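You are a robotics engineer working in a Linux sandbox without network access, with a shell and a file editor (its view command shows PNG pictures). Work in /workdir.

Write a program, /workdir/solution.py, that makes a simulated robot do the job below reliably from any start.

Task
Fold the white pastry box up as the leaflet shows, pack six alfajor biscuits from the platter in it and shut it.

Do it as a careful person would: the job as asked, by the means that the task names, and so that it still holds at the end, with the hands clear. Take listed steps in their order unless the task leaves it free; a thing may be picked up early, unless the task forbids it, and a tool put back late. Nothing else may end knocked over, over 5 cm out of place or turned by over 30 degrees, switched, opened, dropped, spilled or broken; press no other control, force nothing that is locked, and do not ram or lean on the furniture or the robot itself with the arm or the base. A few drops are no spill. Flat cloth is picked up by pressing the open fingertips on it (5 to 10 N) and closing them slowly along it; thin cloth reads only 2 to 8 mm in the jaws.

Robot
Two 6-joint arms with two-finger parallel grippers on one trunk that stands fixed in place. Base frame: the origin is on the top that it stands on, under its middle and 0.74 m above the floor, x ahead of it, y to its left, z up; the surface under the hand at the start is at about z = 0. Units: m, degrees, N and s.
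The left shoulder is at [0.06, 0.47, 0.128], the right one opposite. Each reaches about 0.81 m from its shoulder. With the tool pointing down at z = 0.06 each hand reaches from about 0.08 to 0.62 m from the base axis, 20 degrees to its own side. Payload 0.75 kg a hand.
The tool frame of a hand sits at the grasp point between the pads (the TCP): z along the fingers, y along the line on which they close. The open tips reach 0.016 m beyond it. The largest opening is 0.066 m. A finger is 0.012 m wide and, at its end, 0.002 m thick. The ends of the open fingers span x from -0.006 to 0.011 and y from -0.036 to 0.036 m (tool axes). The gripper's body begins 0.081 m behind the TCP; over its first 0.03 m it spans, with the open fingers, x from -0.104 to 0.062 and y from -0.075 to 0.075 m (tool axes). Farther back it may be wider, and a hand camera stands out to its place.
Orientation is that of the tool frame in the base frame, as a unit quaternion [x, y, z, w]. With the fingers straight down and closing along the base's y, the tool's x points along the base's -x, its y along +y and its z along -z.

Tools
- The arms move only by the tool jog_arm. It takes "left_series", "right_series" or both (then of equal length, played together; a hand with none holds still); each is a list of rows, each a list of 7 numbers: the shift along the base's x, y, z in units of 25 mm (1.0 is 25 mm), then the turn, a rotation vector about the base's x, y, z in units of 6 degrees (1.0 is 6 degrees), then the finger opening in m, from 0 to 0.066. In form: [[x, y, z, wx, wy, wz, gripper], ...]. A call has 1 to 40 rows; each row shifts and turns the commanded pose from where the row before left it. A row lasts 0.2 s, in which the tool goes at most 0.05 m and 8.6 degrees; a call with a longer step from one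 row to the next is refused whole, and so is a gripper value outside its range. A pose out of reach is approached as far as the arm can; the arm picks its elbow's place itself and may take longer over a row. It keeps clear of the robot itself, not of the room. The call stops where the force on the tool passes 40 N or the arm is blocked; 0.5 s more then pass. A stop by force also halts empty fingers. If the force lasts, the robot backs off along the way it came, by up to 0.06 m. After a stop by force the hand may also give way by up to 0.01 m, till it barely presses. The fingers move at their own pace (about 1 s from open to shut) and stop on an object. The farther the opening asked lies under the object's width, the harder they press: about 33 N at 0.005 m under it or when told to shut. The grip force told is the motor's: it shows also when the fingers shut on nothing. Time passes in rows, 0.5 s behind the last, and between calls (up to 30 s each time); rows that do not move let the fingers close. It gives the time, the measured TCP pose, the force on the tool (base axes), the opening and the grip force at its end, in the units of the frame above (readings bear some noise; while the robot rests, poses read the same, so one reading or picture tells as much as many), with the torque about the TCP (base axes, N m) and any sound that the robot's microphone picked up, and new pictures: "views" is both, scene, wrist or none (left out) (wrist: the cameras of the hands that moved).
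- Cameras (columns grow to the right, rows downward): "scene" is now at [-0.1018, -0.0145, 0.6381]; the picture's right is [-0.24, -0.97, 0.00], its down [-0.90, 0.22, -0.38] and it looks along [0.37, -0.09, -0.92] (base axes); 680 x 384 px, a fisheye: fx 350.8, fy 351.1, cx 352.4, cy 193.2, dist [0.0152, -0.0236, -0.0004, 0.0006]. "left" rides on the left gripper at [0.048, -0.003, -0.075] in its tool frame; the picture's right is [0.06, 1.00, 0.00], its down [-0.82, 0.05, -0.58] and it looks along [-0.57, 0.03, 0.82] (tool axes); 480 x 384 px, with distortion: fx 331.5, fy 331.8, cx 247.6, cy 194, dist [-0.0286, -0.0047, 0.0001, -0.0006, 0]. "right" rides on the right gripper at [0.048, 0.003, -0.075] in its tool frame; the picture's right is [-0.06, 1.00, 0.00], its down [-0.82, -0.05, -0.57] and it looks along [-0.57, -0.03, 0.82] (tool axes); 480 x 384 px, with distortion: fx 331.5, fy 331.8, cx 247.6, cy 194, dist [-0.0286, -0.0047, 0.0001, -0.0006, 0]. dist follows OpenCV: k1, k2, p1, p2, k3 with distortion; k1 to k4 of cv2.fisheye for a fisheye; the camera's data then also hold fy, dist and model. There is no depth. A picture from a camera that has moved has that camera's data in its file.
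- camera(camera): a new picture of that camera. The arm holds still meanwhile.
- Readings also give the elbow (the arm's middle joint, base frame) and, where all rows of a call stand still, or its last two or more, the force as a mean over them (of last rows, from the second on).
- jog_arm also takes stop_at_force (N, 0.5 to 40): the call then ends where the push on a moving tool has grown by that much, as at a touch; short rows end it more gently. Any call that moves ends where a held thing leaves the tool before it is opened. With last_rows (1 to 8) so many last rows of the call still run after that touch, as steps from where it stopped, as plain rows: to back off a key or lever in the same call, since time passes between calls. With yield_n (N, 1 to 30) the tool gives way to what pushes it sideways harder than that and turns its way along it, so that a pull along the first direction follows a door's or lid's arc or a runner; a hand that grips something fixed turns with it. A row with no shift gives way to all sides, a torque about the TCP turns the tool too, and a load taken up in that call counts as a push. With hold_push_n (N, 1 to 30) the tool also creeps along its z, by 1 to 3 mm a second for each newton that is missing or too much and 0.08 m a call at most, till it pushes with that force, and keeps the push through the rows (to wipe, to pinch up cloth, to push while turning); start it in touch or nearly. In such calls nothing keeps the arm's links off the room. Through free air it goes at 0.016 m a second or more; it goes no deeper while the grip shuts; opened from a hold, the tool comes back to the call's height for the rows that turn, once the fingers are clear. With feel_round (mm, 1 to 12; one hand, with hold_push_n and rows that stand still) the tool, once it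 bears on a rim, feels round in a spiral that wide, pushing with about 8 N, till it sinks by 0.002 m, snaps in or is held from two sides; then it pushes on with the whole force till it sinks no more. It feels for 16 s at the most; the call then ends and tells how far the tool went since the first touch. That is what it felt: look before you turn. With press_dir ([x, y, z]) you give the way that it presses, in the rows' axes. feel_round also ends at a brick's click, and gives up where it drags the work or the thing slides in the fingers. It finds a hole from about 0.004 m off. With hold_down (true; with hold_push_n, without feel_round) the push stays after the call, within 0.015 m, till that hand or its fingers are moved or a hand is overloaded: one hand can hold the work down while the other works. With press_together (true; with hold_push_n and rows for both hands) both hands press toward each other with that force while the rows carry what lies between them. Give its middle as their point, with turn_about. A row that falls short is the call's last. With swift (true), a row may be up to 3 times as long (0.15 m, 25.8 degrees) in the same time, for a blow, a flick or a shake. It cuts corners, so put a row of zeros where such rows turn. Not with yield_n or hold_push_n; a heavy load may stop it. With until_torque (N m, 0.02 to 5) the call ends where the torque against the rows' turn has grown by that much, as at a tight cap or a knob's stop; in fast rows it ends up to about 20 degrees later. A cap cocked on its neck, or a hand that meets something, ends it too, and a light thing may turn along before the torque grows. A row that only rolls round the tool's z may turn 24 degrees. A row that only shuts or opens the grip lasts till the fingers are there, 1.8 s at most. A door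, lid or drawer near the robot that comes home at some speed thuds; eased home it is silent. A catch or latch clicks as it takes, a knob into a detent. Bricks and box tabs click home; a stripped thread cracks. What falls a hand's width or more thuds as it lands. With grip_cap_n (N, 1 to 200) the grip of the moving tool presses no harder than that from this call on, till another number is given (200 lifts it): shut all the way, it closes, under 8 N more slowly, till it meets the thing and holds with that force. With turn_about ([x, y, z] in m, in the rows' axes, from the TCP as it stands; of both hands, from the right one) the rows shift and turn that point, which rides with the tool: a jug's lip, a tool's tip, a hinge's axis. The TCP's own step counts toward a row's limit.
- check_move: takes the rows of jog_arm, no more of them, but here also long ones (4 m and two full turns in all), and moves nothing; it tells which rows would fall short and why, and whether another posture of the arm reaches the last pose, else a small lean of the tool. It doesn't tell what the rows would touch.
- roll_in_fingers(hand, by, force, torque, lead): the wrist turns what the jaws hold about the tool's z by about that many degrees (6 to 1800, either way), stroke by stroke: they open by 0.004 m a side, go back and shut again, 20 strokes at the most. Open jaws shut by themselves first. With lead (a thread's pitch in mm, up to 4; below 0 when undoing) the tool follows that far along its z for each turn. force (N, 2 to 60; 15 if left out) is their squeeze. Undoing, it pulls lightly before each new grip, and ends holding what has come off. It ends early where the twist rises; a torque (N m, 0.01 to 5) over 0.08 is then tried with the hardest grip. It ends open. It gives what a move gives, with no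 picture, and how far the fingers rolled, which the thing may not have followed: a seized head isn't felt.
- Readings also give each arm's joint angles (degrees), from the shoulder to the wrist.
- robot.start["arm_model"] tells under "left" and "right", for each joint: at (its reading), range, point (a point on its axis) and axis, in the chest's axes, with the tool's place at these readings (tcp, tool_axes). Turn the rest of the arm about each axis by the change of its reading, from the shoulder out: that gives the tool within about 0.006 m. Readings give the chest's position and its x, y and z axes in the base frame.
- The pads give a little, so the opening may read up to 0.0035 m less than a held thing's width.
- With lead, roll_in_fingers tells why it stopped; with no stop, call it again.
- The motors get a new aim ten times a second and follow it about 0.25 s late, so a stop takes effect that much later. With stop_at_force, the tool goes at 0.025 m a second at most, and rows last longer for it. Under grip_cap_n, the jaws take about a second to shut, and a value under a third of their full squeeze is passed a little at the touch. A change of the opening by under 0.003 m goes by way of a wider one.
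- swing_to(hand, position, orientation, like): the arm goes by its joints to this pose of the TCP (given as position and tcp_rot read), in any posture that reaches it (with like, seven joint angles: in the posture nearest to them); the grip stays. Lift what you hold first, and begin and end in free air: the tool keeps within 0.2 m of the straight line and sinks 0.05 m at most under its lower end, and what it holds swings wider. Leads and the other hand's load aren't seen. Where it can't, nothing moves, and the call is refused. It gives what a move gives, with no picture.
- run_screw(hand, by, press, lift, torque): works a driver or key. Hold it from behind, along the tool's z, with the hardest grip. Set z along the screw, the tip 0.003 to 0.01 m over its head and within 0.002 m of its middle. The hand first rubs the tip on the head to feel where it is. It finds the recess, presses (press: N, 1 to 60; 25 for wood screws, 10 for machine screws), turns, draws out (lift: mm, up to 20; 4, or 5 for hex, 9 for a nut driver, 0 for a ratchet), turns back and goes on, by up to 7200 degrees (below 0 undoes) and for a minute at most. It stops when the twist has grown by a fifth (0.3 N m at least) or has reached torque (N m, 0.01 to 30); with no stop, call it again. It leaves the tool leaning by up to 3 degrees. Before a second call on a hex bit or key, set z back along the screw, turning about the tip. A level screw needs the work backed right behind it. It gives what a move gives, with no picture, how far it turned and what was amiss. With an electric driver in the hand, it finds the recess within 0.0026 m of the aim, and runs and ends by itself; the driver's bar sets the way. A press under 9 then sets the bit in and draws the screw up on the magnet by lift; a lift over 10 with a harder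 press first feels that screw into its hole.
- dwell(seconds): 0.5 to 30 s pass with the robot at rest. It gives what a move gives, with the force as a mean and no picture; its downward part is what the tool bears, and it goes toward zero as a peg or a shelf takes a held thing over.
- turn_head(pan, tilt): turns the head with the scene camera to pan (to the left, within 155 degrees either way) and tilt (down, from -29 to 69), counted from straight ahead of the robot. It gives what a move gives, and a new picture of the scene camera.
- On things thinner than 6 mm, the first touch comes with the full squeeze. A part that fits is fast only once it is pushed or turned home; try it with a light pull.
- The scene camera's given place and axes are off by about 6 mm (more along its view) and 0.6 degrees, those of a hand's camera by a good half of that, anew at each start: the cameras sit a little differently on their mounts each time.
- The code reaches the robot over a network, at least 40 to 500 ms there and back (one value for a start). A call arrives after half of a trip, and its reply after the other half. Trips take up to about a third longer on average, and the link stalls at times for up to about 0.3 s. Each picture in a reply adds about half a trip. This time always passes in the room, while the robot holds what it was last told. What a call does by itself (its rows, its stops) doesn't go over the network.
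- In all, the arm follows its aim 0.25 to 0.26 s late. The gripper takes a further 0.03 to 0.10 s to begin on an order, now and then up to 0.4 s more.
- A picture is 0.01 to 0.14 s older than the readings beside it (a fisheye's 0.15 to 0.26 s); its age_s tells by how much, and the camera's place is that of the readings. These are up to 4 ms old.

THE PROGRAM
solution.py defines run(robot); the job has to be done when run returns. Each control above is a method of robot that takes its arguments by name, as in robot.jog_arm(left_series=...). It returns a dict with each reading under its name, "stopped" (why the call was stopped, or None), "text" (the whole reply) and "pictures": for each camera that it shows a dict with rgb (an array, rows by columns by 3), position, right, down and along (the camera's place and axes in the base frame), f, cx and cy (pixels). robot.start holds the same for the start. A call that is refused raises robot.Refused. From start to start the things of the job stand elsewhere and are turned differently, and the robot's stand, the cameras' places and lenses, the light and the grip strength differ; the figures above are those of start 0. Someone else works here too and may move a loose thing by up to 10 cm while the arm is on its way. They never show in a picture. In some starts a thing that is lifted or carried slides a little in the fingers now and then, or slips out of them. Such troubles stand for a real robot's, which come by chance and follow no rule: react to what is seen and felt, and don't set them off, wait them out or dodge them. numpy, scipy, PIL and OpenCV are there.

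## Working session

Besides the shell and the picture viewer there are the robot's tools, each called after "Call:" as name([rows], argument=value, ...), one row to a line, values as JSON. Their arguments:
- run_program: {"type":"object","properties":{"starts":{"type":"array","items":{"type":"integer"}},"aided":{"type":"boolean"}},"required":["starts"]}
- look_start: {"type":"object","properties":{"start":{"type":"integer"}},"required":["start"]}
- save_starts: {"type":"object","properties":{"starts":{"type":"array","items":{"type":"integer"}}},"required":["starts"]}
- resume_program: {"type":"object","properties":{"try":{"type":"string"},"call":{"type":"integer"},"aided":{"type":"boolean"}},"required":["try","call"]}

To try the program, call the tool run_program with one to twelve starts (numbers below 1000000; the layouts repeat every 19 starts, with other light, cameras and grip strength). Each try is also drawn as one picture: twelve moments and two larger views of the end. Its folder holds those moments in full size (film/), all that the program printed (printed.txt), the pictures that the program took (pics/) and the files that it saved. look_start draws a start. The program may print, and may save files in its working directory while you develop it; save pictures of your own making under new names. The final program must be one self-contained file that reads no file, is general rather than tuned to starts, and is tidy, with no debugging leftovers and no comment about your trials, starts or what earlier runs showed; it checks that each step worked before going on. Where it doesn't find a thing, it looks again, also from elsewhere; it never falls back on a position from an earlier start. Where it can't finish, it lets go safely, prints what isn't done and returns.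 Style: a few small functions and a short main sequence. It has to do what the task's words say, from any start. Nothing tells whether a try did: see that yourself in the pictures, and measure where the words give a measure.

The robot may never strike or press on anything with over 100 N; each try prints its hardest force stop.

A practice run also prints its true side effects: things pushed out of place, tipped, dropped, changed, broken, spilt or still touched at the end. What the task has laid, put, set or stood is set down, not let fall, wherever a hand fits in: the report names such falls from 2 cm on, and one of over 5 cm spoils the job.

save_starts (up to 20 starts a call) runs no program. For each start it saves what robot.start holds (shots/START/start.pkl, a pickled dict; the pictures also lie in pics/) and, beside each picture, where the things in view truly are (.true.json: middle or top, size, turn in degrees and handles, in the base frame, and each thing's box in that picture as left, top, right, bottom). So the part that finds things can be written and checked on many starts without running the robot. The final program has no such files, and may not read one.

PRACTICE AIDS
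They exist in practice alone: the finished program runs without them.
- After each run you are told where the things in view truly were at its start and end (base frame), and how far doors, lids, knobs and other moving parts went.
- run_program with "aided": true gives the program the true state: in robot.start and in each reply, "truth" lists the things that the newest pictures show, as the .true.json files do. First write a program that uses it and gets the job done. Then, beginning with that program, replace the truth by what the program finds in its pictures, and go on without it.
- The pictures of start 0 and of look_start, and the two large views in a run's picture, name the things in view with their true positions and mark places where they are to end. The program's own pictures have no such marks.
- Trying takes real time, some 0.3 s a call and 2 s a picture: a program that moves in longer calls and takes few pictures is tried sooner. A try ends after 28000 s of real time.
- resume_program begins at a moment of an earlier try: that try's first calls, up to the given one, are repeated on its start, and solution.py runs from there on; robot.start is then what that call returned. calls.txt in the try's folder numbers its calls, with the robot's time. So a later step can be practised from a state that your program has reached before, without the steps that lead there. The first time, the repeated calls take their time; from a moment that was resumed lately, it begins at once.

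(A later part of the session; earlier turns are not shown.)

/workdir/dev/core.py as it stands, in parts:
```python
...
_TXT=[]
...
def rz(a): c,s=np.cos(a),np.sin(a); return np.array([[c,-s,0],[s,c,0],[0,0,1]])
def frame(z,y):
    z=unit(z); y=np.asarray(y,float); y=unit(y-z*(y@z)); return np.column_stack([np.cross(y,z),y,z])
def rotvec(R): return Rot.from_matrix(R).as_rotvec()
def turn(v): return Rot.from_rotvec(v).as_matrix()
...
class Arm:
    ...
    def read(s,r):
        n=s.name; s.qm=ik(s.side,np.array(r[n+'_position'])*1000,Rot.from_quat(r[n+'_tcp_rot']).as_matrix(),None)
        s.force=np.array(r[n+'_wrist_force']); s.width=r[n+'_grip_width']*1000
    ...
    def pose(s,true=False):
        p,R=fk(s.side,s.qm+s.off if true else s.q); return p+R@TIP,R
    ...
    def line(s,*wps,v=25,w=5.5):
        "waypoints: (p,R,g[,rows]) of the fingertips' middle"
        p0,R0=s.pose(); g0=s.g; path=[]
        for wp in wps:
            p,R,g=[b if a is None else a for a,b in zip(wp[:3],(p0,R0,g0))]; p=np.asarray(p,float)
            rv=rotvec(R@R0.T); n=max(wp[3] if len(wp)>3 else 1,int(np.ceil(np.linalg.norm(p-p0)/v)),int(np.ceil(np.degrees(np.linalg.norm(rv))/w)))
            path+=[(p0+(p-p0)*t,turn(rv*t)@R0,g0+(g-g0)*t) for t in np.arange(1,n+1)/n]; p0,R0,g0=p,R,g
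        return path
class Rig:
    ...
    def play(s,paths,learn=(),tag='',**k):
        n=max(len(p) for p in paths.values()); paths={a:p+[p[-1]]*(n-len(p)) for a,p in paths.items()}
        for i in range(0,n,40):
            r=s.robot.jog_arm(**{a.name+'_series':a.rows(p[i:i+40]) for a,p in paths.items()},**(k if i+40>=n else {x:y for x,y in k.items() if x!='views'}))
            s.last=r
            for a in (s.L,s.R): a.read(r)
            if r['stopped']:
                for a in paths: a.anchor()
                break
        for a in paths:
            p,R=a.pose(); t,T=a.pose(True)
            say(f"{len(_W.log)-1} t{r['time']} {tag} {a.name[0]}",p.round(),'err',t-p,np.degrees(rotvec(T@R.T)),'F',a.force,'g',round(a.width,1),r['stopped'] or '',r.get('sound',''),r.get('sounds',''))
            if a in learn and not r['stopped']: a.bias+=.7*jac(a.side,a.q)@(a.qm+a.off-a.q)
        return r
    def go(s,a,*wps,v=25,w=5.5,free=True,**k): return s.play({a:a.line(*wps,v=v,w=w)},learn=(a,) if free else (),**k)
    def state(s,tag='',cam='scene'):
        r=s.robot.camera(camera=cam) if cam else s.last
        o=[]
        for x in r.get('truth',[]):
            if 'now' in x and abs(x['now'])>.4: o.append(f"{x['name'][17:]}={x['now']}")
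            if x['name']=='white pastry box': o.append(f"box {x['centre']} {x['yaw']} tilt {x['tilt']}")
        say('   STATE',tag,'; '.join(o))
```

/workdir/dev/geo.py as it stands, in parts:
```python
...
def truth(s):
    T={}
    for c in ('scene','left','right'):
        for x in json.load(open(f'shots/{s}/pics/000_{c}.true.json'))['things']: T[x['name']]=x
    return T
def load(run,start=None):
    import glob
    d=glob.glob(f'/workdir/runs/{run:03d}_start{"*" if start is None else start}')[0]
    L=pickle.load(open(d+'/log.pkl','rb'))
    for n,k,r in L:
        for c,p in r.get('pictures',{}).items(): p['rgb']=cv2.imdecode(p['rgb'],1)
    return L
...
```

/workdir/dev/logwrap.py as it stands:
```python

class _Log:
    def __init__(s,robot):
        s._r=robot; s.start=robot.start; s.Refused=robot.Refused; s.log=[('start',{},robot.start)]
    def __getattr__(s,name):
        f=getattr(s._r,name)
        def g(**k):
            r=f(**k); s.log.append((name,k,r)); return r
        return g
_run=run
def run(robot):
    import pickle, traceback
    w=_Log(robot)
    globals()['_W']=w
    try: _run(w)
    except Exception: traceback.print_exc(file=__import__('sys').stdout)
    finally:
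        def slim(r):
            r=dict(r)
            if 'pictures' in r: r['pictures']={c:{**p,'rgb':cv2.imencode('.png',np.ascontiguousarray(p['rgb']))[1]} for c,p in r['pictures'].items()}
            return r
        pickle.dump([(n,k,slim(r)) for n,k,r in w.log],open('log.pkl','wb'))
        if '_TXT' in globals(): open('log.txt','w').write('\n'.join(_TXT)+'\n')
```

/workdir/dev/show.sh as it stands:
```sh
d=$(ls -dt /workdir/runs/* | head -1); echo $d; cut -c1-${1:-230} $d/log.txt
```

View /workdir/view/a.png

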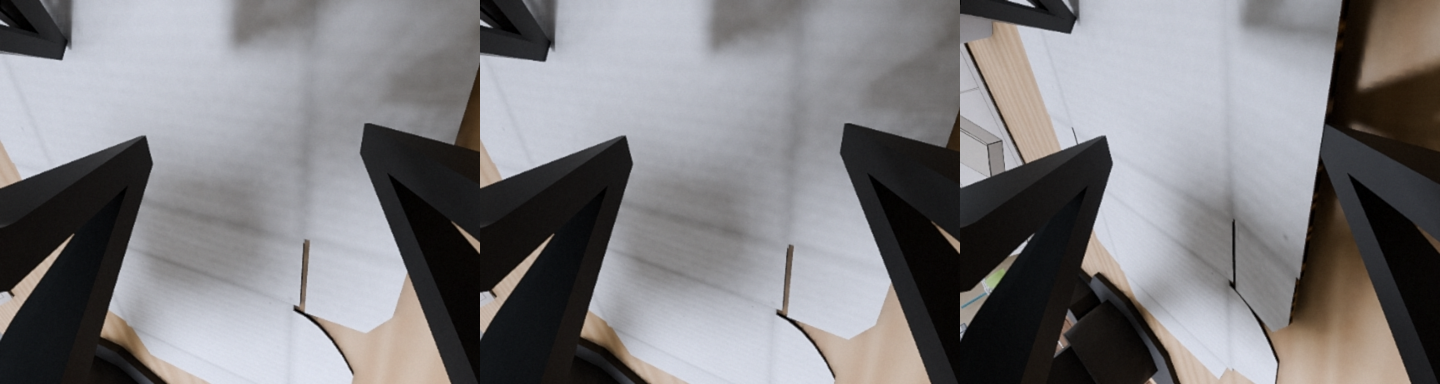

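```bash
cd /workdir; cat > dev/e2.py <<'E'
def run(robot):
    G=Rig(robot); L,R=G.L,G.R
    R.off=np.radians([-0.67,-0.25,0.56,0.89,0.02,2.36]); L.off=np.radians([0.24,-0.19,-0.36,-1.17,0.41,-1.66])
    for a in (L,R): a.q=a.qm+a.off
    B=rz(np.radians(174)); c=np.array([250,-77,0.]); W=lambda *p:c+B@np.array(p,float)
    robot.turn_head(pan=-10,tilt=62)
    sn=lambda a:np.sin(np.radians(a)); cs=lambda a:np.cos(np.radians(a))
    H=B@frame([0,sn(40),-cs(40)],[-1,0,0])
    if H[2,0]>0: H=H@np.diag([-1,-1,1])
    tilt=25
    T=B@frame([sn(25),0,-cs(25)],[1,0,0])
    if T[1,0]<0: T=T@np.diag([-1,-1,1])
    inw=T[:,1]*np.sign(T[:,1]@B[:,0])
    F=lambda x,z,g=66:W(x,0,z)+inw*g/2
    G.play({L:L.line((W(60,-60,120),H,20)),R:R.line((F(-152,80),T,66))},learn=(L,R))
    G.play({L:L.line((W(60,-20,20),H,0)),R:R.line((F(-152,15),T,66))},learn=(L,R))
    G.play({L:L.line((W(60,-20,10),H,0,2)),R:R.line((F(-152,7),T,66,2))},learn=(L,R))
    G.play({L:L.line((W(60,-20,6),H,0,2)),R:R.line((F(-152,3),T,66,2))},learn=(R,))
    G.go(L,(W(60,-20,-5),H,0,2),free=False)
    def ang(n):
        for x in G.last['truth']:
            if x['name']=='white pastry box '+n: return x['now']
    def box():
        for x in G.last['truth']:
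            if x['name']=='white pastry box': c[:2]=np.array(x['centre'][:2])*1000
    done=False
    for pre in (12,16,20):
        z=2*sn(tilt)-3; box()
        G.go(R,(F(-150,20),T,66),(F(-146,6),T,66,3),tag=f'tilt {tilt} {pre}')
        G.go(R,(F(-146,z),T,66,3),(F(-139.4+pre,z),T,66,3),free=False,tag='push'); G.state(cam=None)
        for a in (5,12,20,30,42):
            G.go(R,(F(-89-(50.4-pre)*cs(a),z+50*sn(a)-pre*sn(a)*.3),T,66,1),free=False,tag=f'lift {a}'); G.state(cam=None)
            if a>5 and abs(ang('left side'))<2: break
        else: done=True; break
    if not done: return
    G.go(R,(F(-140,45),T,66),tag='rel',free=False,views='wrist');G.state(cam=None)
    robot.dwell(seconds=5); G.state()
    g=66
    for a in (45,60,75,90,105,120,135):
        # outer finger's tip pushes the panel's outer face
        G.go(R,(F(-150,45),T,66),(F(-150,4),T,66),tag='reset')
        pts=[(F(-89-38*cs(b)-3*sn(b),3+38*sn(b)-3*cs(b)),T,66,1) for b in np.arange(10,a+1,5)]
        G.go(R,*pts,free=False,tag=f'fold {a}'); G.state(cam=None)
        G.go(R,*pts[::-3],(F(-150,6),T,66),free=False,tag=f'rel {a}'); G.state(cam=None)
    robot.dwell(seconds=20); G.state()
E
cat dev/core.py dev/e2.py dev/logwrap.py > solution.py
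```

```text
(no output)
```

Call:
run_program(starts=[12], aided=true)

```text
start 12: the program ran to its end; ended at 124 s after 49 calls; force stops 0; side effects: wj box is still touched; picture: runs/012_start12/film.png
truly, at the start (base frame, m): white pastry box middle [0.25, -0.077, 0.002], turned 174.0 degrees; alfajor biscuit middle [0.224, 0.169, 0.017], turned 106.0 degrees; white pastry box inside top [0.25, -0.078, 0.003], turned 174.0 degrees; alfajor biscuit middle [0.141, 0.234, 0.017], turned -104.0 degrees; alfajor biscuit middle [0.149, 0.161, 0.017], turned -154.0 degrees; alfajor biscuit middle [0.298, 0.177, 0.017], turned 6.0 degrees; alfajor biscuit middle [0.291, 0.25, 0.017], turned 56.0 degrees; alfajor biscuit middle [0.216, 0.242, 0.017], turned 156.0 degrees; white pastry box left lid wing middle [0.334, -0.268, 0.002], turned to 0.0 degrees (shut 90.0, open 0.0); white pastry box lid flap middle [0.223, -0.336, 0.002], turned to 0.0 degrees (shut 90.0, open 0.0); white pastry box lid middle [0.232, -0.254, 0.002], turned to -0.0 degrees (shut 90.0, open 0.0); platter middle [0.22, 0.206, 0.006], turned 96.0 degrees; white pastry box left back ear middle [0.354, -0.179, 0.002], turned to 0.0 degrees (shut 90.0, open 0.0); white pastry box back wall middle [0.241, -0.168, 0.002], turned to -0.0 degrees (shut 90.0, open 0.0); white pastry box right lid wing middle [0.129, -0.246, 0.002], turned to 0.0 degrees (shut 90.0, open 0.0); white pastry box left side middle [0.364, -0.089, 0.002], turned to -0.0 degrees (shut 90.0, open 0.0)
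truly, at the end (base frame, m): white pastry box middle [0.243, -0.089, 0.002], turned 168.0 degrees; alfajor biscuit middle [0.224, 0.169, 0.017], turned 106.0 degrees; white pastry box inside top [0.242, -0.09, 0.003], turned 168.0 degrees; alfajor biscuit middle [0.141, 0.234, 0.017], turned -104.0 degrees; alfajor biscuit middle [0.149, 0.161, 0.017], turned -154.0 degrees; alfajor biscuit middle [0.291, 0.25, 0.017], turned 56.0 degrees; alfajor biscuit middle [0.216, 0.242, 0.017], turned 156.0 degrees; white pastry box left side middle [0.341, -0.11, 0.024], turned to 61.6 degrees (shut 90.0, open 0.0); white pastry box right side middle [0.131, -0.065, 0.002], turned to 0.3 degrees (shut 90.0, open 0.0); white pastry box left front ear middle [0.361, -0.02, 0.024], turned to 0.0 degrees (shut 90.0, open 0.0); white pastry box right front ear middle [0.151, 0.026, 0.002], turned to 0.0 degrees (shut 90.0, open 0.0); white pastry box front wall middle [0.262, 0.001, 0.002], turned to 0.0 degrees (shut 90.0, open 0.0); white pastry box left back ear middle [0.322, -0.199, 0.024], turned to 0.2 degrees (shut 90.0, open 0.0); white pastry box right back ear middle [0.112, -0.154, 0.002], turned to 0.0 degrees (shut 90.0, open 0.0); white pastry box inner wall middle [0.274, 0.056, 0.002], turned to -0.0 degrees (shut 90.0, open 0.0); white pastry box back wall middle [0.223, -0.178, 0.002], turned to 0.0 degrees (shut 90.0, open 0.0)
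truly, parts that move: white pastry box left lid wing turns from 90 (shut) to 0 (open) degrees: 0 at the start, 0 to 0 on the way, 0 at the end; white pastry box lid flap turns from 90 (shut) to 0 (open) degrees: 0 at the start, 0 to 0 on the way, 0 at the end; white pastry box lid turns from 90 (shut) to 0 (open) degrees: -0 at the start, -0 to -0 on the way, -0 at the end; white pastry box left back ear turns from 90 (shut) to 0 (open) degrees: 0 at the start, 0 to 0.2 on the way, 0.2 at the end; white pastry box back wall turns from 90 (shut) to 0 (open) degrees: -0 at the start, -0 to 0.1 on the way, 0 at the end; white pastry box right lid wing turns from 90 (shut) to 0 (open) degrees: 0 at the start, 0 to 0 on the way, 0 at the end; white pastry box left side turns from 90 (shut) to 0 (open) degrees: -0 at the start, -0 to 120.9 on the way, 61.6 at the end; white pastry box right front ear turns from 90 (shut) to 0 (open) degrees: -0 at the start, -0 to -0 on the way, 0 at the end
```

```bash
cd /workdir; bash dev/show.sh | tail -n +10
```

```text
6 t12.3  l [192. -51.  -5.] err [-1.1 -4.1 11.9] [-1.3  0.1 -0.2] F [-1.1  2.4 13.1] g 0.0   
7 t14.0 tilt 25 12 r [366. -92.  20.] err [ 1.3 -0.6 -2.6] [-0.1 -0.  -0.5] F [4.8 3.2 2.5] g 66.0   
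8 t16.1 push r [348. -90.  12.] err [10.1 -4.1  3. ] [ 0.  -0.6 -0.8] F [17.9  9.1 -1.9] g 66.0   
   STATE  box [0.25, -0.081, 0.002] 174.0 tilt 0
9 t17.2 lift 5 r [348. -90.  16.] err [2.5 0.6 2.2] [ 0.1 -0.4 -0. ] F [-0.2  1.4 -4.6] g 66.0   
   STATE  box [0.25, -0.081, 0.002] 173.0 tilt 0
10 t18.2 lift 12 r [347. -90.  21.] err [1.8 0.3 1.3] [ 0.1 -0.1  0.1] F [ 0.1 -0.8 -4.4] g 66.0   
   STATE  box [0.25, -0.081, 0.002] 173.0 tilt 0
11 t20.1 tilt 25 16 r [365. -93.  20.] err [ 0.9 -0.   1.7] [ 0.1  0.1 -0. ] F [1.4 1.9 4.2] g 66.0   
12 t22.2 push r [343. -91.  12.] err [12.8 -5.8  2.6] [-0.1 -1.3 -1.2] F [19.4  8.7 -1.2] g 66.0   
   STATE  box [0.248, -0.083, 0.002] 172.0 tilt 0
13 t23.3 lift 5 r [343. -91.  16.] err [12.7 -5.9  0.6] [-0.2 -1.3 -1.2] F [ 7.8 -1.2 -5.8] g 66.0   
   STATE  box [0.247, -0.083, 0.002] 172.0 tilt 0; left side=1.3
14 t24.4 lift 12 r [342. -91.  21.] err [12.3 -5.8  0.4] [-0.2 -1.3 -1.1] F [ 8.  -1.8 -5.8] g 66.0   
   STATE  box [0.247, -0.083, 0.002] 172.0 tilt 0; left side=6.1
15 t25.5 lift 20 r [341. -91.  27.] err [12.3 -6.4 -0.2] [-0.3 -1.1 -1.3] F [ 7.3 -1.4 -6.5] g 66.0   
   STATE  box [0.247, -0.084, 0.002] 172.0 tilt 0; left side=12.3
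16 t26.6 lift 30 r [338. -90.  34.] err [-0.3  0.4  0.2] [0.  0.1 0.1] F [ 3.6  4.5 -3.5] g 66.0   
   STATE  box [0.247, -0.084, 0.002] 172.0 tilt 0
17 t28.5 tilt 25 20 r [362. -96.  20.] err [0.4 0.2 0.7] [ 0.   0.  -0.1] F [2.5 1.3 3.3] g 66.0   
18 t30.6 push r [336. -93.  12.] err [15.8 -8.3  2.4] [ 0.2 -1.7 -1.7] F [20.   7.2 -1.8] g 66.0   
   STATE  box [0.244, -0.086, 0.002] 170.0 tilt 0
19 t31.7 lift 5 r [336. -93.  16.] err [15.9 -7.6  2. ] [-0.1 -1.6 -1.9] F [ 9.9 -2.7 -5.2] g 66.0   
   STATE  box [0.244, -0.086, 0.002] 170.0 tilt 0; left side=2.6
20 t32.8 lift 12 r [335. -93.  21.] err [15.5 -7.9  1.4] [-0.1 -1.6 -1.6] F [10.3 -1.9 -6.5] g 66.0   
   STATE  box [0.244, -0.086, 0.002] 170.0 tilt 0; left side=7.4
21 t33.9 lift 20 r [334. -93.  27.] err [15.4 -8.   0.8] [-0.1 -1.5 -1.7] F [10.3 -3.7 -6.4] g 66.0   
   STATE  box [0.244, -0.086, 0.002] 170.0 tilt 0; left side=13.2
22 t34.9 lift 30 r [332. -93.  34.] err [15.3 -7.6  1. ] [-0.1 -1.7 -1.6] F [16.8  4.8 -4.4] g 66.0   
   STATE  box [0.244, -0.086, 0.002] 170.0 tilt 0; left side=22.2
23 t36.1 lift 42 r [328. -93.  41.] err [13.3 -7.   3.2] [ 0.2 -1.5 -1.5] F [15.7  5.5 -1.4] g 66.0   
   STATE  box [0.244, -0.086, 0.002] 170.0 tilt 0; left side=34.9
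24 t37.4 rel r [356. -96.  59.] err [-0.6  0.3 -0.3] [ 0.3 -0.3  0.2] F [-10.2  -9.4  -1.3] g 66.0   
   STATE  box [0.243, -0.086, 0.002] 170.0 tilt 0; left side=12.6
   STATE  box [0.244, -0.086, 0.002] 170.0 tilt 0; left side=12.6
27 t45.6 reset r [366. -97.  18.] err [-0.4 -0.7  0.7] [ 0.1 -0.1  0.2] F [1.5 2.2 3.7] g 66.0   
28 t48.1 fold 45 r [335. -93.  42.] err [ 5.3 -1.2 -2.7] [-0.2 -0.3 -0.6] F [14.2  9.1 -4.4] g 66.0   
   STATE  box [0.243, -0.087, 0.002] 169.0 tilt 0; left side=38.4
29 t49.8 rel 45 r [366. -97.  20.] err [-0.7  0.6 -0.7] [ 0.1 -0.  -0.2] F [-10.2  -9.3   0.5] g 66.0   
   STATE  box [0.243, -0.087, 0.002] 169.0 tilt 0; left side=16.6
30 t51.4 reset r [366. -97.  18.] err [0.3 1.1 0. ] [-0.1 -0.  -0.3] F [1.1 2.3 3. ] g 66.0   
31 t54.5 fold 60 r [327. -92.  48.] err [ 5.7 -1.9 -3.4] [-0.1 -0.4 -0.4] F [12.   9.  -4.2] g 66.0   
   STATE  box [0.242, -0.088, 0.002] 169.0 tilt 0; left side=48.8
32 t56.4 rel 60 r [366. -97.  20.] err [ 0.1  0.  -0.1] [ 0.2 -0.2  0.2] F [-10.2  -8.9   0.1] g 66.0   
   STATE  box [0.242, -0.088, 0.002] 169.0 tilt 0; left side=22.2
33 t58.1 reset r [366. -97.  18.] err [ 0.9 -0.3  1.1] [ 0.1 -0.1  0. ] F [1.8 2.1 3.3] g 66.0   
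34 t61.8 fold 75 r [318. -92.  53.] err [ 3.8 -0.8 -3.4] [-0.  -0.3 -0.1] F [13.7 11.7 -2.9] g 66.0   
   STATE  box [0.242, -0.088, 0.002] 169.0 tilt 0; left side=62.8
35 t64.0 rel 75 r [366. -97.  20.] err [-0.4  0.1 -1.6] [ 0.3 -0.1  0.1] F [-10.3  -8.4  -1.1] g 66.0   
   STATE  box [0.242, -0.088, 0.002] 169.0 tilt 0; left side=29.9
36 t65.7 reset r [366. -97.  18.] err [-0.3 -0.5 -1.1] [-0.1 -0.  -0.1] F [1.9 0.5 2. ] g 66.0   
37 t70.0 fold 90 r [309. -90.  55.] err [ 5.1 -0.8 -2. ] [-0.2 -0.4 -0. ] F [13.9 10.6 -2.6] g 66.0   
   STATE  box [0.242, -0.088, 0.002] 168.0 tilt 0; left side=76.3
38 t72.3 rel 90 r [366. -97.  20.] err [-0.8  0.8 -0.3] [ 0.4 -0.1  0.3] F [-10.8  -8.8  -0.4] g 66.0   
   STATE  box [0.242, -0.088, 0.002] 168.0 tilt 0; left side=37.2
39 t74.0 reset r [366. -97.  18.] err [0.1 0.1 0.1] [ 0.1 -0.1  0. ] F [1.5 2.4 3.6] g 66.0   
40 t78.9 fold 105 r [299. -89.  54.] err [ 5.  -1.  -0.2] [ 0.3 -0.4  0.2] F [13.2 10.6 -1.1] g 66.0   
   STATE  box [0.242, -0.089, 0.002] 168.0 tilt 0; left side=91.4
41 t81.4 rel 105 r [366. -97.  20.] err [-1.6  0.4 -1.2] [ 0.  -0.   0.1] F [-10.7  -9.1  -0.5] g 66.0   
   STATE  box [0.242, -0.089, 0.002] 168.0 tilt 0; left side=45.4
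42 t83.1 reset r [366. -97.  18.] err [-0.6  0.5  0.1] [-0.1  0.1  0.1] F [1.4 1.7 2.9] g 66.0   
43 t88.6 fold 120 r [289. -88.  51.] err [ 4.7 -1.5  1.3] [ 0.2 -0.5  0.2] F [11.8 10.9 -1. ] g 66.0   
   STATE  box [0.242, -0.089, 0.002] 168.0 tilt 0; left side=105.7
44 t91.3 rel 120 r [366. -97.  20.] err [-1.   0.1 -1. ] [ 0.1 -0.2  0. ] F [-10.4  -9.2  -0.3] g 66.0   
   STATE  box [0.242, -0.089, 0.002] 168.0 tilt 0; left side=53.2
45 t93.0 reset r [366. -97.  18.] err [ 0.3  0.2 -1. ] [ 0.  -0.2  0.2] F [0.6 1.8 2.6] g 66.0   
46 t99.1 fold 135 r [281. -88.  46.] err [ 3.9 -0.1  3.6] [ 0.4 -0.3 -0.3] F [11.9 11.1  0.3] g 66.0   
   STATE  box [0.242, -0.089, 0.002] 168.0 tilt 0; left side=120.9
47 t102.0 rel 135 r [366. -97.  20.] err [-0.1  0.3 -0.1] [0.3 0.1 0.1] F [-10.1  -8.9   0.2] g 66.0   
   STATE  box [0.242, -0.089, 0.002] 168.0 tilt 0; left side=61.7
   STATE  box [0.243, -0.089, 0.002] 168.0 tilt 0; left side=61.6
```

```bash
cd /workdir; python3 - <<'E'
import pickle,sys,numpy as np
sys.path.insert(0,'dev')
from geo import *
s=pickle.load(open('shots/12/start.pkl','rb'))
for j in s['arm_model']['right']['joints'] if 'joints' in s['arm_model']['right'] else [s['arm_model']['right']]: print(j)
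for i in range(19):
    T=truth(i); p=T.get('platter')
    if p:
        a=np.radians(p['yaw']); R=np.array([[np.cos(a),-np.sin(a)],[np.sin(a),np.cos(a)]])
        C=np.array([[x,y] for x in(-75,75) for y in(-112,112)])@R.T+np.array(p['centre'][:2])*1000
        C=C[np.argsort(abs(C[:,1]))][:2]
        print(i,p['centre'][:2],p['yaw'],C.round().tolist())
E
cat dev/fit0.py | head -60
```

```text
{'at': [0.02, -3.84, 0.0, 98.99, -0.13, 85.42, -0.16], 'range': [[-175.0, 175.0], [-104.0, 70.0], [0.0, 0.0], [2.0, 178.0], [-175.0, 175.0], [-105.0, 126.0], [-175.0, 175.0]], 'point': [[0.06, -0.47, -0.048], [0.06, -0.47, 0.0], [0.06, -0.47, 0.0], [0.0993, -0.47, 0.3033], [0.2985, -0.4699, 0.2854], [0.3981, -0.4699, 0.2764], [0.3971, -0.4701, 0.1717]], 'axis': [[0.0, 0.0, 1.0], [-0.0003, 1.0, 0.0], [0.0, 0.0, 0.0], [-0.0003, 1.0, 0.0], [0.996, 0.0003, -0.0898], [-0.0005, 1.0, -0.0022], [-0.01, -0.0022, -0.9999]], 'slides': [False, False, False, False, False, False, False], 'tcp': [0.3962, -0.4703, 0.0767], 'tool_axes': [[-1.0, -0.0026, 0.0092], [-0.0026, 1.0, -0.0022], [-0.0092, -0.0022, -1.0]]}
0 [0.177, 0.171] 97.0 [[75.0, 83.0], [297.0, 110.0]]
1 [0.194, 0.191] 97.0 [[92.0, 103.0], [314.0, 130.0]]
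2 [0.232, 0.188] 95.0 [[127.0, 104.0], [350.0, 123.0]]
3 [0.175, 0.164] 102.0 [[81.0, 67.0], [300.0, 114.0]]
4 [0.166, 0.173] 81.0 [[265.0, 81.0], [44.0, 116.0]]
5 [0.172, 0.163] 66.0 [[244.0, 49.0], [39.0, 140.0]]
6 [0.188, 0.194] 88.0 [[297.0, 115.0], [73.0, 123.0]]
7 [0.19, 0.223] 88.0 [[299.0, 144.0], [75.0, 152.0]]
8 [0.204, 0.219] 83.0 [[306.0, 131.0], [84.0, 158.0]]
9 [0.191, 0.234] 91.0 [[80.0, 157.0], [304.0, 161.0]]
10 [0.174, 0.17] 80.0 [[271.0, 77.0], [51.0, 116.0]]
11 [0.205, 0.228] 83.0 [[307.0, 140.0], [85.0, 167.0]]
12 [0.22, 0.206] 96.0 [[116.0, 120.0], [339.0, 143.0]]
14 [0.147, 0.148] 83.0 [[249.0, 60.0], [27.0, 87.0]]
15 [0.214, 0.236] 85.0 [[319.0, 152.0], [96.0, 171.0]]
16 [0.266, 0.138] 88.0 [[375.0, 59.0], [151.0, 67.0]]
18 [0.144, -0.165] -97.0 [[42.0, -77.0], [264.0, -104.0]]
import sys; sys.path.insert(0,'dev')
from geo import *
from scipy.spatial.transform import Rotation as Rot
from scipy.optimize import least_squares
from scipy.ndimage import map_coordinates
np.set_printoptions(suppress=True,linewidth=200,precision=2)
half=np.array([(0,-170),(31,-170),(33,-173),(65,-173),(67,-170),(84,-170),(85,-123),(85,-116.5),(89,-116.5),(89,-66.5),(91,-66.5),(91,-121),(128,-121),(137,-103),(139,-63),(139,63),(137,100),(128,118),(91,118),(91,66.5),(88,66.5),(88,117),(85,117),(86,120),(108,137),(120,152),(127,170),(127,212),(90,229),(85,231),(85,239),(80,239),(70,280),(0,280)],float)
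slot=np.array([(31,-63),(67,-63),(67,-59),(31,-59)],float)
def edges(half,slot):
    E=[(half[i],half[i+1]) for i in range(len(half)-1)]+[(slot[(i+1)%4],slot[i]) for i in range(4)]
    m=np.array([-1,1])
    return E+[(b*m,a*m) for a,b in E]
def samples(E,step=3):
    P=[];N=[];I=[]
    for i,(a,b) in enumerate(E):
        l=np.linalg.norm(b-a)
        if l<2.5: continue
        n=max(1,int(l/step)); t=(np.arange(n)+.5)/n
        P+=list(a+t[:,None]*(b-a)); N+=[np.array([(b-a)[1],-(b-a)[0]])/l]*n; I+=[(i,x) for x in t]
    return np.array(P),np.array(N),np.array(I)
c=np.array([0.25,-0.077,0.0]);a=np.radians(174)
RB=np.array([[np.cos(a),-np.sin(a),0],[np.sin(a),np.cos(a),0],[0,0,1]])
def W(P,z=0.003): return np.concatenate([P/1000,np.full(P.shape[:-1]+(1,),z)],-1)@RB.T+c
def moved(p,x):
    R=Rot.from_rotvec(x[3:]).as_matrix(); q=dict(p); q['position']=p['position']+x[:3]
    for k in('right','down','along'): q[k]=R@p[k]
    return q
def match(p,q,P,N,rad):
    g=p['g']; w=W(P); u=project(q,w); u2=project(q,W(P+np.c_[-N[:,1],N[:,0]]*0.5)); t=u2-u; t/=np.linalg.norm(t,axis=1)[:,None]
    n=np.c_[t[:,1],-t[:,0]]; n*=np.sign(((project(q,W(P+N*.5))-u)*n).sum(1))[:,None]
    d=(w-q['position']); ok=(d@q['along']>0.6*np.linalg.norm(d,axis=1))&(u[:,0]>3)&(u[:,0]<476)&(u[:,1]>3)&(u[:,1]<380)
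    s=np.arange(-rad,rad+.01,.25); S=u[:,None]+s[None,:,None]*n[:,None]
    f=lambda im,S: map_coordinates(im,[S[...,1],S[...,0]],order=1,mode='nearest')
    gr=f(g,S-n[:,None]*.7)-f(g,S+n[:,None]*.7)
    gr*=f(p['w'],S-n[:,None]*2.5)>.5; gr*=f(p['fm'],S)<.01
    k=gr.argmax(1); ok&=(gr.max(1)>12)&(k>0)&(k<len(s)-1)&(f(p['fm'],u)<.01)
    return ok,u+s[k,None]*n,n
def prep(p):
    im=cv2.GaussianBlur(p['rgb'].astype(np.float32),(0,0),0.7); p['g']=im[...,2]
    p['w']=((im[...,2]/(im[...,0]+1)>0.85)&(im[...,2]>90)).astype(np.float32)
    m=np.zeros((384,480),np.uint8)
    cv2.fillPoly(m,[np.array([(0,155),(150,108),(165,160),(85,384),(0,384)]),np.array([(480,160),(372,108),(350,160),(440,384),(480,384)])],1); p['fm']=m.astype(np.float32)
def fit(p,P,N,x,rads):
    for rad in rads:
        ok,m,n=match(p,moved(p,x),P,N,rad)
        r=least_squares(lambda x:np.r_[((project(moved(p,x),W(P[ok]))-m[ok])*n[ok]).sum(1),x[:3]/.01,x[3:]/.05],x,loss='cauchy',f_scale=max(.7,rad/4),x_scale=.01); x=r.x
    return x,ok.sum(),np.median(abs(r.fun))
if __name__=='__main__':
    L=load(6); PP=[p for n,k,r in L[1:] for c_,p in r.get('pictures',{}).items() if c_!='scene']
    for p in PP: prep(p)
    P,N,I=samples(edges(half,slot)); X=[]
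    for p in PP:
        x,n,e=fit(p,P,N,np.zeros(6),(25,20,15,10,6,4,3)); X.append(x); print((x[:3]*1000),np.degrees(x[3:]),n,round(e,2))
    pickle.dump(X,open('dev/X6.pkl','wb'))
    Xg,Yg=np.meshgrid(np.arange(-150,150,.25),np.arange(290,-185,-.25)); G=W(np.stack([Xg,Yg],-1)); acc=0; ws=0
    for p,x in zip(PP,X):
        q=moved(p,x); uv=project(q,G).astype(np.float32); d=G-q['position']; r=np.linalg.norm(d,axis=-1)
        w=cv2.remap(1-p['fm'],uv[...,0],uv[...,1],1)*(d@q['along']>.6*r)*(-d[...,2]/r**2)**4
        im=cv2.remap(p['rgb'],uv[...,0],uv[...,1],2).astype(np.float32); im*=200/np.median(p['rgb'][p['w']>0],0)
        acc=acc+im*w[...,None]; ws=ws+w
```

```bash
cd /workdir; cat > dev/box.py <<'E'
sn=lambda a:np.sin(np.radians(a)); cs=lambda a:np.cos(np.radians(a))
UP=np.array([0,0,1.])
# name: parent, hinge point, outward direction
PANELS={'front wall':(None,(0,-66.5),(0,-1)),'wall top':('front wall',(0,-116.5),(0,-1)),'inner wall':('wall top',(0,-123.4),(0,-1)),
 'back wall':(None,(0,66.8),(0,1)),'lid':('back wall',(0,116.8),(0,1)),'lid flap':('lid',(0,239.3),(0,1))}
for _n,_s in (('left',-1),('right',1)):
    PANELS[_n+' side']=(None,(89*_s,0),(_s,0)); PANELS[_n+' front ear']=(_n+' side',(115*_s,-63.2),(0,-1)); PANELS[_n+' back ear']=(_n+' side',(115*_s,63.2),(0,1))
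    PANELS[_n+' lid wing']=('lid',(85*_s,185),(_s,0))
class Box:
    def __init__(s): s.c=np.zeros(3); s.yaw=0.; s.ang=dict.fromkeys(PANELS,0.)
    @property
    def B(s): return rz(np.radians(s.yaw))
    def W(s,*p): return s.c+s.B@np.array(p,float).ravel()
    def tf(s,n):
        if n is None: return s.B,s.c
        par,h,o=PANELS[n]; R,t=s.tf(par); h=np.array([*h,1.5]); Q=turn(np.cross([*o,0],UP)*np.radians(s.ang[n]))
        return R@Q,t+R@(h-Q@h)
    def truth(s,r):
        T={x['name'][17:]:x for x in r.get('truth',[]) if x['name'].startswith('white pastry box')}
        for n,x in T.items():
            if 'now' in x: s.ang[n]=x['now']
        A=[];Bq=[]; b=Box(); b.ang=s.ang
        if '' in T: A.append([0,0]); Bq.append(T['']['centre'][:2]); s.tilt=T['']['tilt']
        for n,x in T.items():
            if n in PANELS and 'wing' not in n and 'ear' not in n:
                R,t=b.tf(n); A.append((R@[*PANELS[n][1],1.5]+t)[:2]); Bq.append(x['pivot'][:2])
        if len(A)<2: return
        A=np.array(A)@[1,1j]; Bq=np.array(Bq)@[1000,1000j]; a=np.angle(((Bq-Bq.mean())*(A-A.mean()).conj()).sum())
        c=Bq.mean()-A.mean()*np.exp(1j*a); s.c=np.array([c.real,c.imag,0]); s.yaw=np.degrees(a)%360
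    def __str__(s):
        ab=lambda n:''.join(w[0] for w in n.split()).upper()
        return f"   BOX {s.c[:2]} {s.yaw:.1f} t{getattr(s,'tilt',0)} "+' '.join(f'{ab(n)}={a}' for n,a in s.ang.items() if abs(a)>.6)
E
python3 - <<'E'
import re
s=open('/workdir/dev/core.py').read()
s=s.replace("""        return r
    def go(""","""        if hasattr(s,'box'):
            s.box.truth(r); _TXT[-1]+=str(s.box)[2:]
        return r
    def go(""")
s=s.replace("""'err',t-p,np.degrees(rotvec(T@R.T)),'F',a.force,'g',round(a.width,1),r['stopped'] or '',r.get('sound',''),r.get('sounds',''))""","""'e',t-p,'F',a.force.round(),'g',round(a.width,1),r['stopped'] or '',*[v for k_,v in r.items() if 'sound' in k_ or 'hear' in k_])""")
open('/workdir/dev/core.py','w').write(s)
E
cat > dev/e3.py <<'E'
def run(robot):
    G=Rig(robot); L,R=G.L,G.R; X=G.box=Box(); W=X.W
    R.off=np.radians([-0.67,-0.25,0.56,0.89,0.02,2.36]); L.off=np.radians([0.24,-0.19,-0.36,-1.17,0.41,-1.66])
    for a in (L,R): a.q=a.qm+a.off
    X.truth(robot.turn_head(pan=-20,tilt=66))
    def ori(z,y,cam):
        T=X.B@frame(z,y)
        return T if T[:,0]@X.B@cam>0 else T@np.diag([-1,-1,1])
    H=ori([0,sn(40),-cs(40)],[1,0,0],[0,-1,0])
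    def crease(s,name,cap,tilt=20,top=178,hold=0):
        T=ori([-s*sn(tilt),0,-cs(tilt)],[1,0,0],[0,1,0]); inw=T[:,1]*np.sign(T[:,1]@X.B[:,0])*-s
        F=lambda x,z,g=66:W(s*x,10,z)+inw*g/2
        G.play({L:L.line((W(-s*10,-40,70),H,50)),R:R.line((F(146,80),T,66))},learn=(L,R))
        G.play({L:L.line((W(-s*10,-30,10),H,50,3)),R:R.line((F(146,7),T,66))},learn=(L,R))
        G.play({L:L.line((W(-s*10,-30,1),H,50,2)),R:R.line((F(144,-1),T,66,2))},tag='down')
        p=R.pose()[0]
        G.play({R:[(p,T,0)]*8},grip_cap_n=cap,tag='close')
        for dz in (5,15,30,42):
            G.play({R:R.line((p+[0,0,dz],T,0,2))},tag=f'lift{dz}')
        G.play({R:[(p+[0,0,42],T,66)]*5},grip_cap_n=200,tag='open')
        G.go(R,(W(s*160,10,60),T,0),(W(s*155,10,5),T,0),tag='behind')
        if X.ang[name]<10: return
        arc=lambda b,r=38,o=3.5:W(s*(89+r*cs(b)+o*sn(b)),10,1.5+r*sn(b)-o*cs(b))
        G.go(R,(W(s*135,10,5),T,0),*[(arc(b),T,0) for b in range(20,91,10)],free=False,tag='90')
        G.go(R,*[(arc(b),T,0) for b in range(100,151,10)],free=False,tag='150')
        for b in (165,175,185,195):
            if b<=top: G.go(R,(arc(b,o=2),T,0,2),free=False,tag=f'{b}')
        if hold: robot.dwell(seconds=hold)
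        G.go(R,*[(arc(b,o=6),T,0) for b in range(160,69,-15)],(arc(70,75),T,0),tag='rel',views='scene')
    crease(-1,'left side',5,top=195)
    crease(1,'right side',8,top=175,hold=25)
E
cat dev/core.py dev/box.py dev/e3.py dev/logwrap.py > solution.py
```

```text
(no output)
```

Call:
run_program(starts=[12], aided=true)

```text
start 12: the program ran to its end; ended at 30 s after 13 calls; force stops 0; side effects: none; picture: runs/013_start12/film.png
truly, at the start (base frame, m): white pastry box middle [0.25, -0.077, 0.002], turned 174.0 degrees; alfajor biscuit middle [0.224, 0.169, 0.017], turned 106.0 degrees; white pastry box inside top [0.25, -0.078, 0.003], turned 174.0 degrees; alfajor biscuit middle [0.141, 0.234, 0.017], turned -104.0 degrees; alfajor biscuit middle [0.149, 0.161, 0.017], turned -154.0 degrees; alfajor biscuit middle [0.298, 0.177, 0.017], turned 6.0 degrees; alfajor biscuit middle [0.291, 0.25, 0.017], turned 56.0 degrees; alfajor biscuit middle [0.216, 0.242, 0.017], turned 156.0 degrees; white pastry box left lid wing middle [0.334, -0.268, 0.002], turned to 0.0 degrees (shut 90.0, open 0.0); white pastry box lid flap middle [0.223, -0.336, 0.002], turned to 0.0 degrees (shut 90.0, open 0.0); white pastry box lid middle [0.232, -0.254, 0.002], turned to -0.0 degrees (shut 90.0, open 0.0); platter middle [0.22, 0.206, 0.006], turned 96.0 degrees; white pastry box left back ear middle [0.354, -0.179, 0.002], turned to 0.0 degrees (shut 90.0, open 0.0); white pastry box back wall middle [0.241, -0.168, 0.002], turned to -0.0 degrees (shut 90.0, open 0.0); white pastry box right lid wing middle [0.129, -0.246, 0.002], turned to 0.0 degrees (shut 90.0, open 0.0); white pastry box left side middle [0.364, -0.089, 0.002],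 turned to -0.0 degrees (shut 90.0, open 0.0)
truly, at the end (base frame, m): white pastry box middle [0.246, -0.077, 0.002], turned 173.0 degrees; alfajor biscuit middle [0.224, 0.169, 0.017], turned 106.0 degrees; white pastry box inside top [0.246, -0.078, 0.003], turned 173.0 degrees; alfajor biscuit middle [0.141, 0.234, 0.017], turned -104.0 degrees; alfajor biscuit middle [0.149, 0.161, 0.017], turned -154.0 degrees; alfajor biscuit middle [0.298, 0.177, 0.017], turned 6.0 degrees; alfajor biscuit middle [0.291, 0.25, 0.017], turned 56.0 degrees; alfajor biscuit middle [0.216, 0.242, 0.017], turned 156.0 degrees; white pastry box left side middle [0.36, -0.091, 0.002], turned to 0.0 degrees (shut 90.0, open 0.0); white pastry box left back ear middle [0.348, -0.181, 0.002], turned to 0.0 degrees (shut 90.0, open 0.0); white pastry box front wall middle [0.257, 0.014, 0.002], turned to 0.0 degrees (shut 90.0, open 0.0); white pastry box back wall middle [0.235, -0.168, 0.002], turned to 0.0 degrees (shut 90.0, open 0.0); white pastry box wall top middle [0.261, 0.042, 0.002], turned to -0.0 degrees (shut 90.0, open 0.0); white pastry box left front ear middle [0.371, 0.001, 0.002], turned to 0.0 degrees (shut 90.0, open 0.0); white pastry box right side middle [0.133, -0.063, 0.002], turned to 0.0 degrees (shut 90.0, open 0.0); white pastry box inner wall middle [0.264, 0.07, 0.002], turned to -0.0 degrees (shut 90.0, open 0.0)
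truly, parts that move: white pastry box left lid wing turns from 90 (shut) to 0 (open) degrees: 0 at the start, 0 to 0 on the way, 0 at the end; white pastry box lid flap turns from 90 (shut) to 0 (open) degrees: 0 at the start, 0 to 0 on the way, 0 at the end; white pastry box lid turns from 90 (shut) to 0 (open) degrees: -0 at the start, -0 to -0 on the way, -0 at the end; white pastry box left back ear turns from 90 (shut) to 0 (open) degrees: 0 at the start, 0 to 0.1 on the way, 0 at the end; white pastry box back wall turns from 90 (shut) to 0 (open) degrees: -0 at the start, -0 to -0 on the way, 0 at the end; white pastry box right lid wing turns from 90 (shut) to 0 (open) degrees: 0 at the start, 0 to 0 on the way, 0 at the end; white pastry box left side turns from 90 (shut) to 0 (open) degrees: -0 at the start, -0 to -0 on the way, 0 at the end; white pastry box front wall turns from 90 (shut) to 0 (open) degrees: -0 at the start, -0 to -0 on the way, 0 at the end
Traceback (most recent call last):
  File "solution.py", line 168, in run
    try: _run(w)
         ~~~~^^^
  File "solution.py", line 153, in run
    crease(1,'right side',8,top=175,hold=25)
    ~~~~~~^^^^^^^^^^^^^^^^^^^^^^^^^^^^^^^^^^
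  File "solution.py", line 136, in crease
    G.play({L:L.line((W(-s*10,-30,10),H,50,3)),R:R.line((F(146,7),T,66))},learn=(L,R))
    ~~~~~~^^^^^^^^^^^^^^^^^^^^^^^^^^^^^^^^^^^^^^^^^^^^^^^^^^^^^^^^^^^^^^^^^^^^^^^^^^^^
  File "solution.py", line 70, in play
    r=s.robot.jog_arm(**{a.name+'_series':a.rows(p[i:i+40]) for a,p in paths.items()},**(k if i+40>=n else {x:y for x,y in k.items() if x!='views'}))
  File "solution.py", line 161, in g
    r=f(**k); s.log.append((name,k,r)); return r
Refused: row 1 steps farther than a row can; nothing moved
```

```bash
cd /workdir; bash dev/show.sh
```

```text
/workdir/runs/013_start12
2 t7.0  l [244. -36.  70.] e [-1.3  2.7 -4.2] F [-5.  9.  1.] g 50.5 
2 t7.0  r [363. -98.  91.] e [-0.7  0.1 -3.4] F [-10. -11.  -3.] g 66.0  BOX [250.3 -77. ] 174.2 t0 
3 t8.7  l [243. -46.  10.] e [ 1.1 -1.4  0.3] F [ 2. -1.  3.] g 50.5 
3 t8.7  r [364. -99.  18.] e [-1.  -0.3 -1.3] F [1. 2. 3.] g 66.0  BOX [250.3 -77. ] 174.2 t0 
4 t10.0 down l [243. -46.   1.] e [ 0.7 -2.1  6.3] F [ 2. -0. 10.] g 50.5 
4 t10.0 down r [362. -98.  10.] e [ 0.9 -0.5  1.8] F [3. 1. 9.] g 65.7  BOX [250.6 -78. ] 174.3 t0 
5 t17.1 close r [362. -98.  10.] e [-0.2 -0.4 -2.3] F [-3. -3.  2.] g 0.0  BOX [246.2 -78.9] 173.1 t0 
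6 t18.4 lift5 r [362. -98.  15.] e [ 0.3  0.  -0.6] F [-0. -1. -6.] g 0.0  BOX [246.2 -78.9] 173.1 t0 
7 t19.7 lift15 r [362. -98.  25.] e [ 0.9  0.8 -0.6] F [ 1. -0. -6.] g 0.0  BOX [246.2 -78.9] 173.1 t0 
8 t21.0 lift30 r [362. -98.  40.] e [ 1.   0.5 -0.3] F [ 0.  0. -6.] g 0.0  BOX [246.2 -78.9] 173.1 t0 
9 t22.3 lift42 r [362. -98.  52.] e [1.  0.6 0.1] F [-0. -1. -6.] g 0.0  BOX [246.2 -78.9] 173.1 t0 
10 t25.0 open r [362. -98.  52.] e [1.7 0.7 3.7] F [ 2.  2. -3.] g 66.0  BOX [246.2 -78.9] 173.1 t0 
11 t26.9 behind r [ 399. -107.    5.] e [0.4 0.  0.8] F [2. 0. 3.] g 0.0  BOX [246.2 -78.9] 173.1 t0 
12 t29.0  l [261. -40.  70.] e [-23.2  -5.7   4. ] F [-18.   4.  -3.] g 50.5 
12 t29.0  r [131. -75.  91.] e [181.3 -38.1 -53.2] F [29.  5. -4.] g 32.9  BOX [246.2 -76.8] 173.1 t0 
```

```bash
cd /workdir; python3 - <<'E'
import sys; sys.path.insert(0,'dev')
from geo import *
L=load(13)
for i in (4,5,6,12): print(i,L[i][2]['right_grip_force'],L[i][2]['stopped'],L[i][2]['right_joint angles'],L[i][2]['left_joint angles'])
print(L[12][2]['text'][:300]); print(L[12][2].keys())
E
ls runs/013_start12/film
```

```text
4 0.2 None [45.1, 41.6, 0.0, 67.4, 14.2, 84.0, -45.5] [62.9, 28.9, 0.0, 100.8, 54.4, 24.9, -81.1]
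5 1.7 None [45.0, 42.0, 0.0, 67.6, 14.5, 83.7, -45.7] [63.2, 28.9, 0.0, 100.9, 55.0, 24.8, -81.5]
6 2.1 None [45.1, 41.4, 0.0, 67.2, 14.5, 84.3, -45.4] [63.2, 28.9, 0.0, 100.9, 55.0, 24.8, -81.5]
12 0.2 None [54.9, 23.6, 0.0, 91.0, 0.7, 66.4, -23.1] [62.7, 22.0, 0.0, 97.0, 41.0, 34.6, -68.6]
time: 29.0
left_position: [0.2382, -0.037, 0.0838]
left_tcp_rot: [0.733, 0.591, -0.248, 0.227]
left_wrist_force: [-18.4, 3.9, -3.1]
left_wrist_torque: [-0.12, -1.59, 0.8]
left_grip_width: 0.0505
left_grip_force: 0.1
left_joint angles: [62.7, 22.0, 0.0, 97.0, 41.0, 34.6, -68.6]
left_elbow: [0.1369, 0
dict_keys(['stopped', 'text', 'time', 'left_position', 'left_tcp_rot', 'left_wrist_force', 'left_wrist_torque', 'left_grip_width', 'left_grip_force', 'left_joint angles', 'left_elbow', 'right_position', 'right_tcp_rot', 'right_wrist_force', 'right_wrist_torque', 'right_grip_width', 'right_grip_force', 'right_joint angles', 'right_elbow', 'right hand out of reach, approached as far as the arm can', "left joints allow a turn about the tool's z of", "right joints allow a turn about the tool's z of", 'chest position', 'chest axes', 'head pan, tilt', 'truth', 'pictures'])
00_0s.png
01_2s.png
02_2s.png
03_7s.png
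04_7s.png
05_17s.png
06_17s.png
07_22s.png
08_22s.png
09_29s.png
10_29s.png
11_30s.png
```

```bash
cd /workdir; python3 - <<'E'
import cv2,glob,numpy as np
f=sorted(glob.glob('runs/013_start12/film/*'))
a=cv2.imread(f[4]); b=cv2.imread(f[-1]); print(a.shape)
o=np.hstack([cv2.resize(x[20:260,150:520],None,fx=2,fy=2,interpolation=cv2.INTER_CUBIC) for x in (a,b)])
cv2.imwrite('view/a.png',o)
E
```

```text
(400, 640, 3)
```

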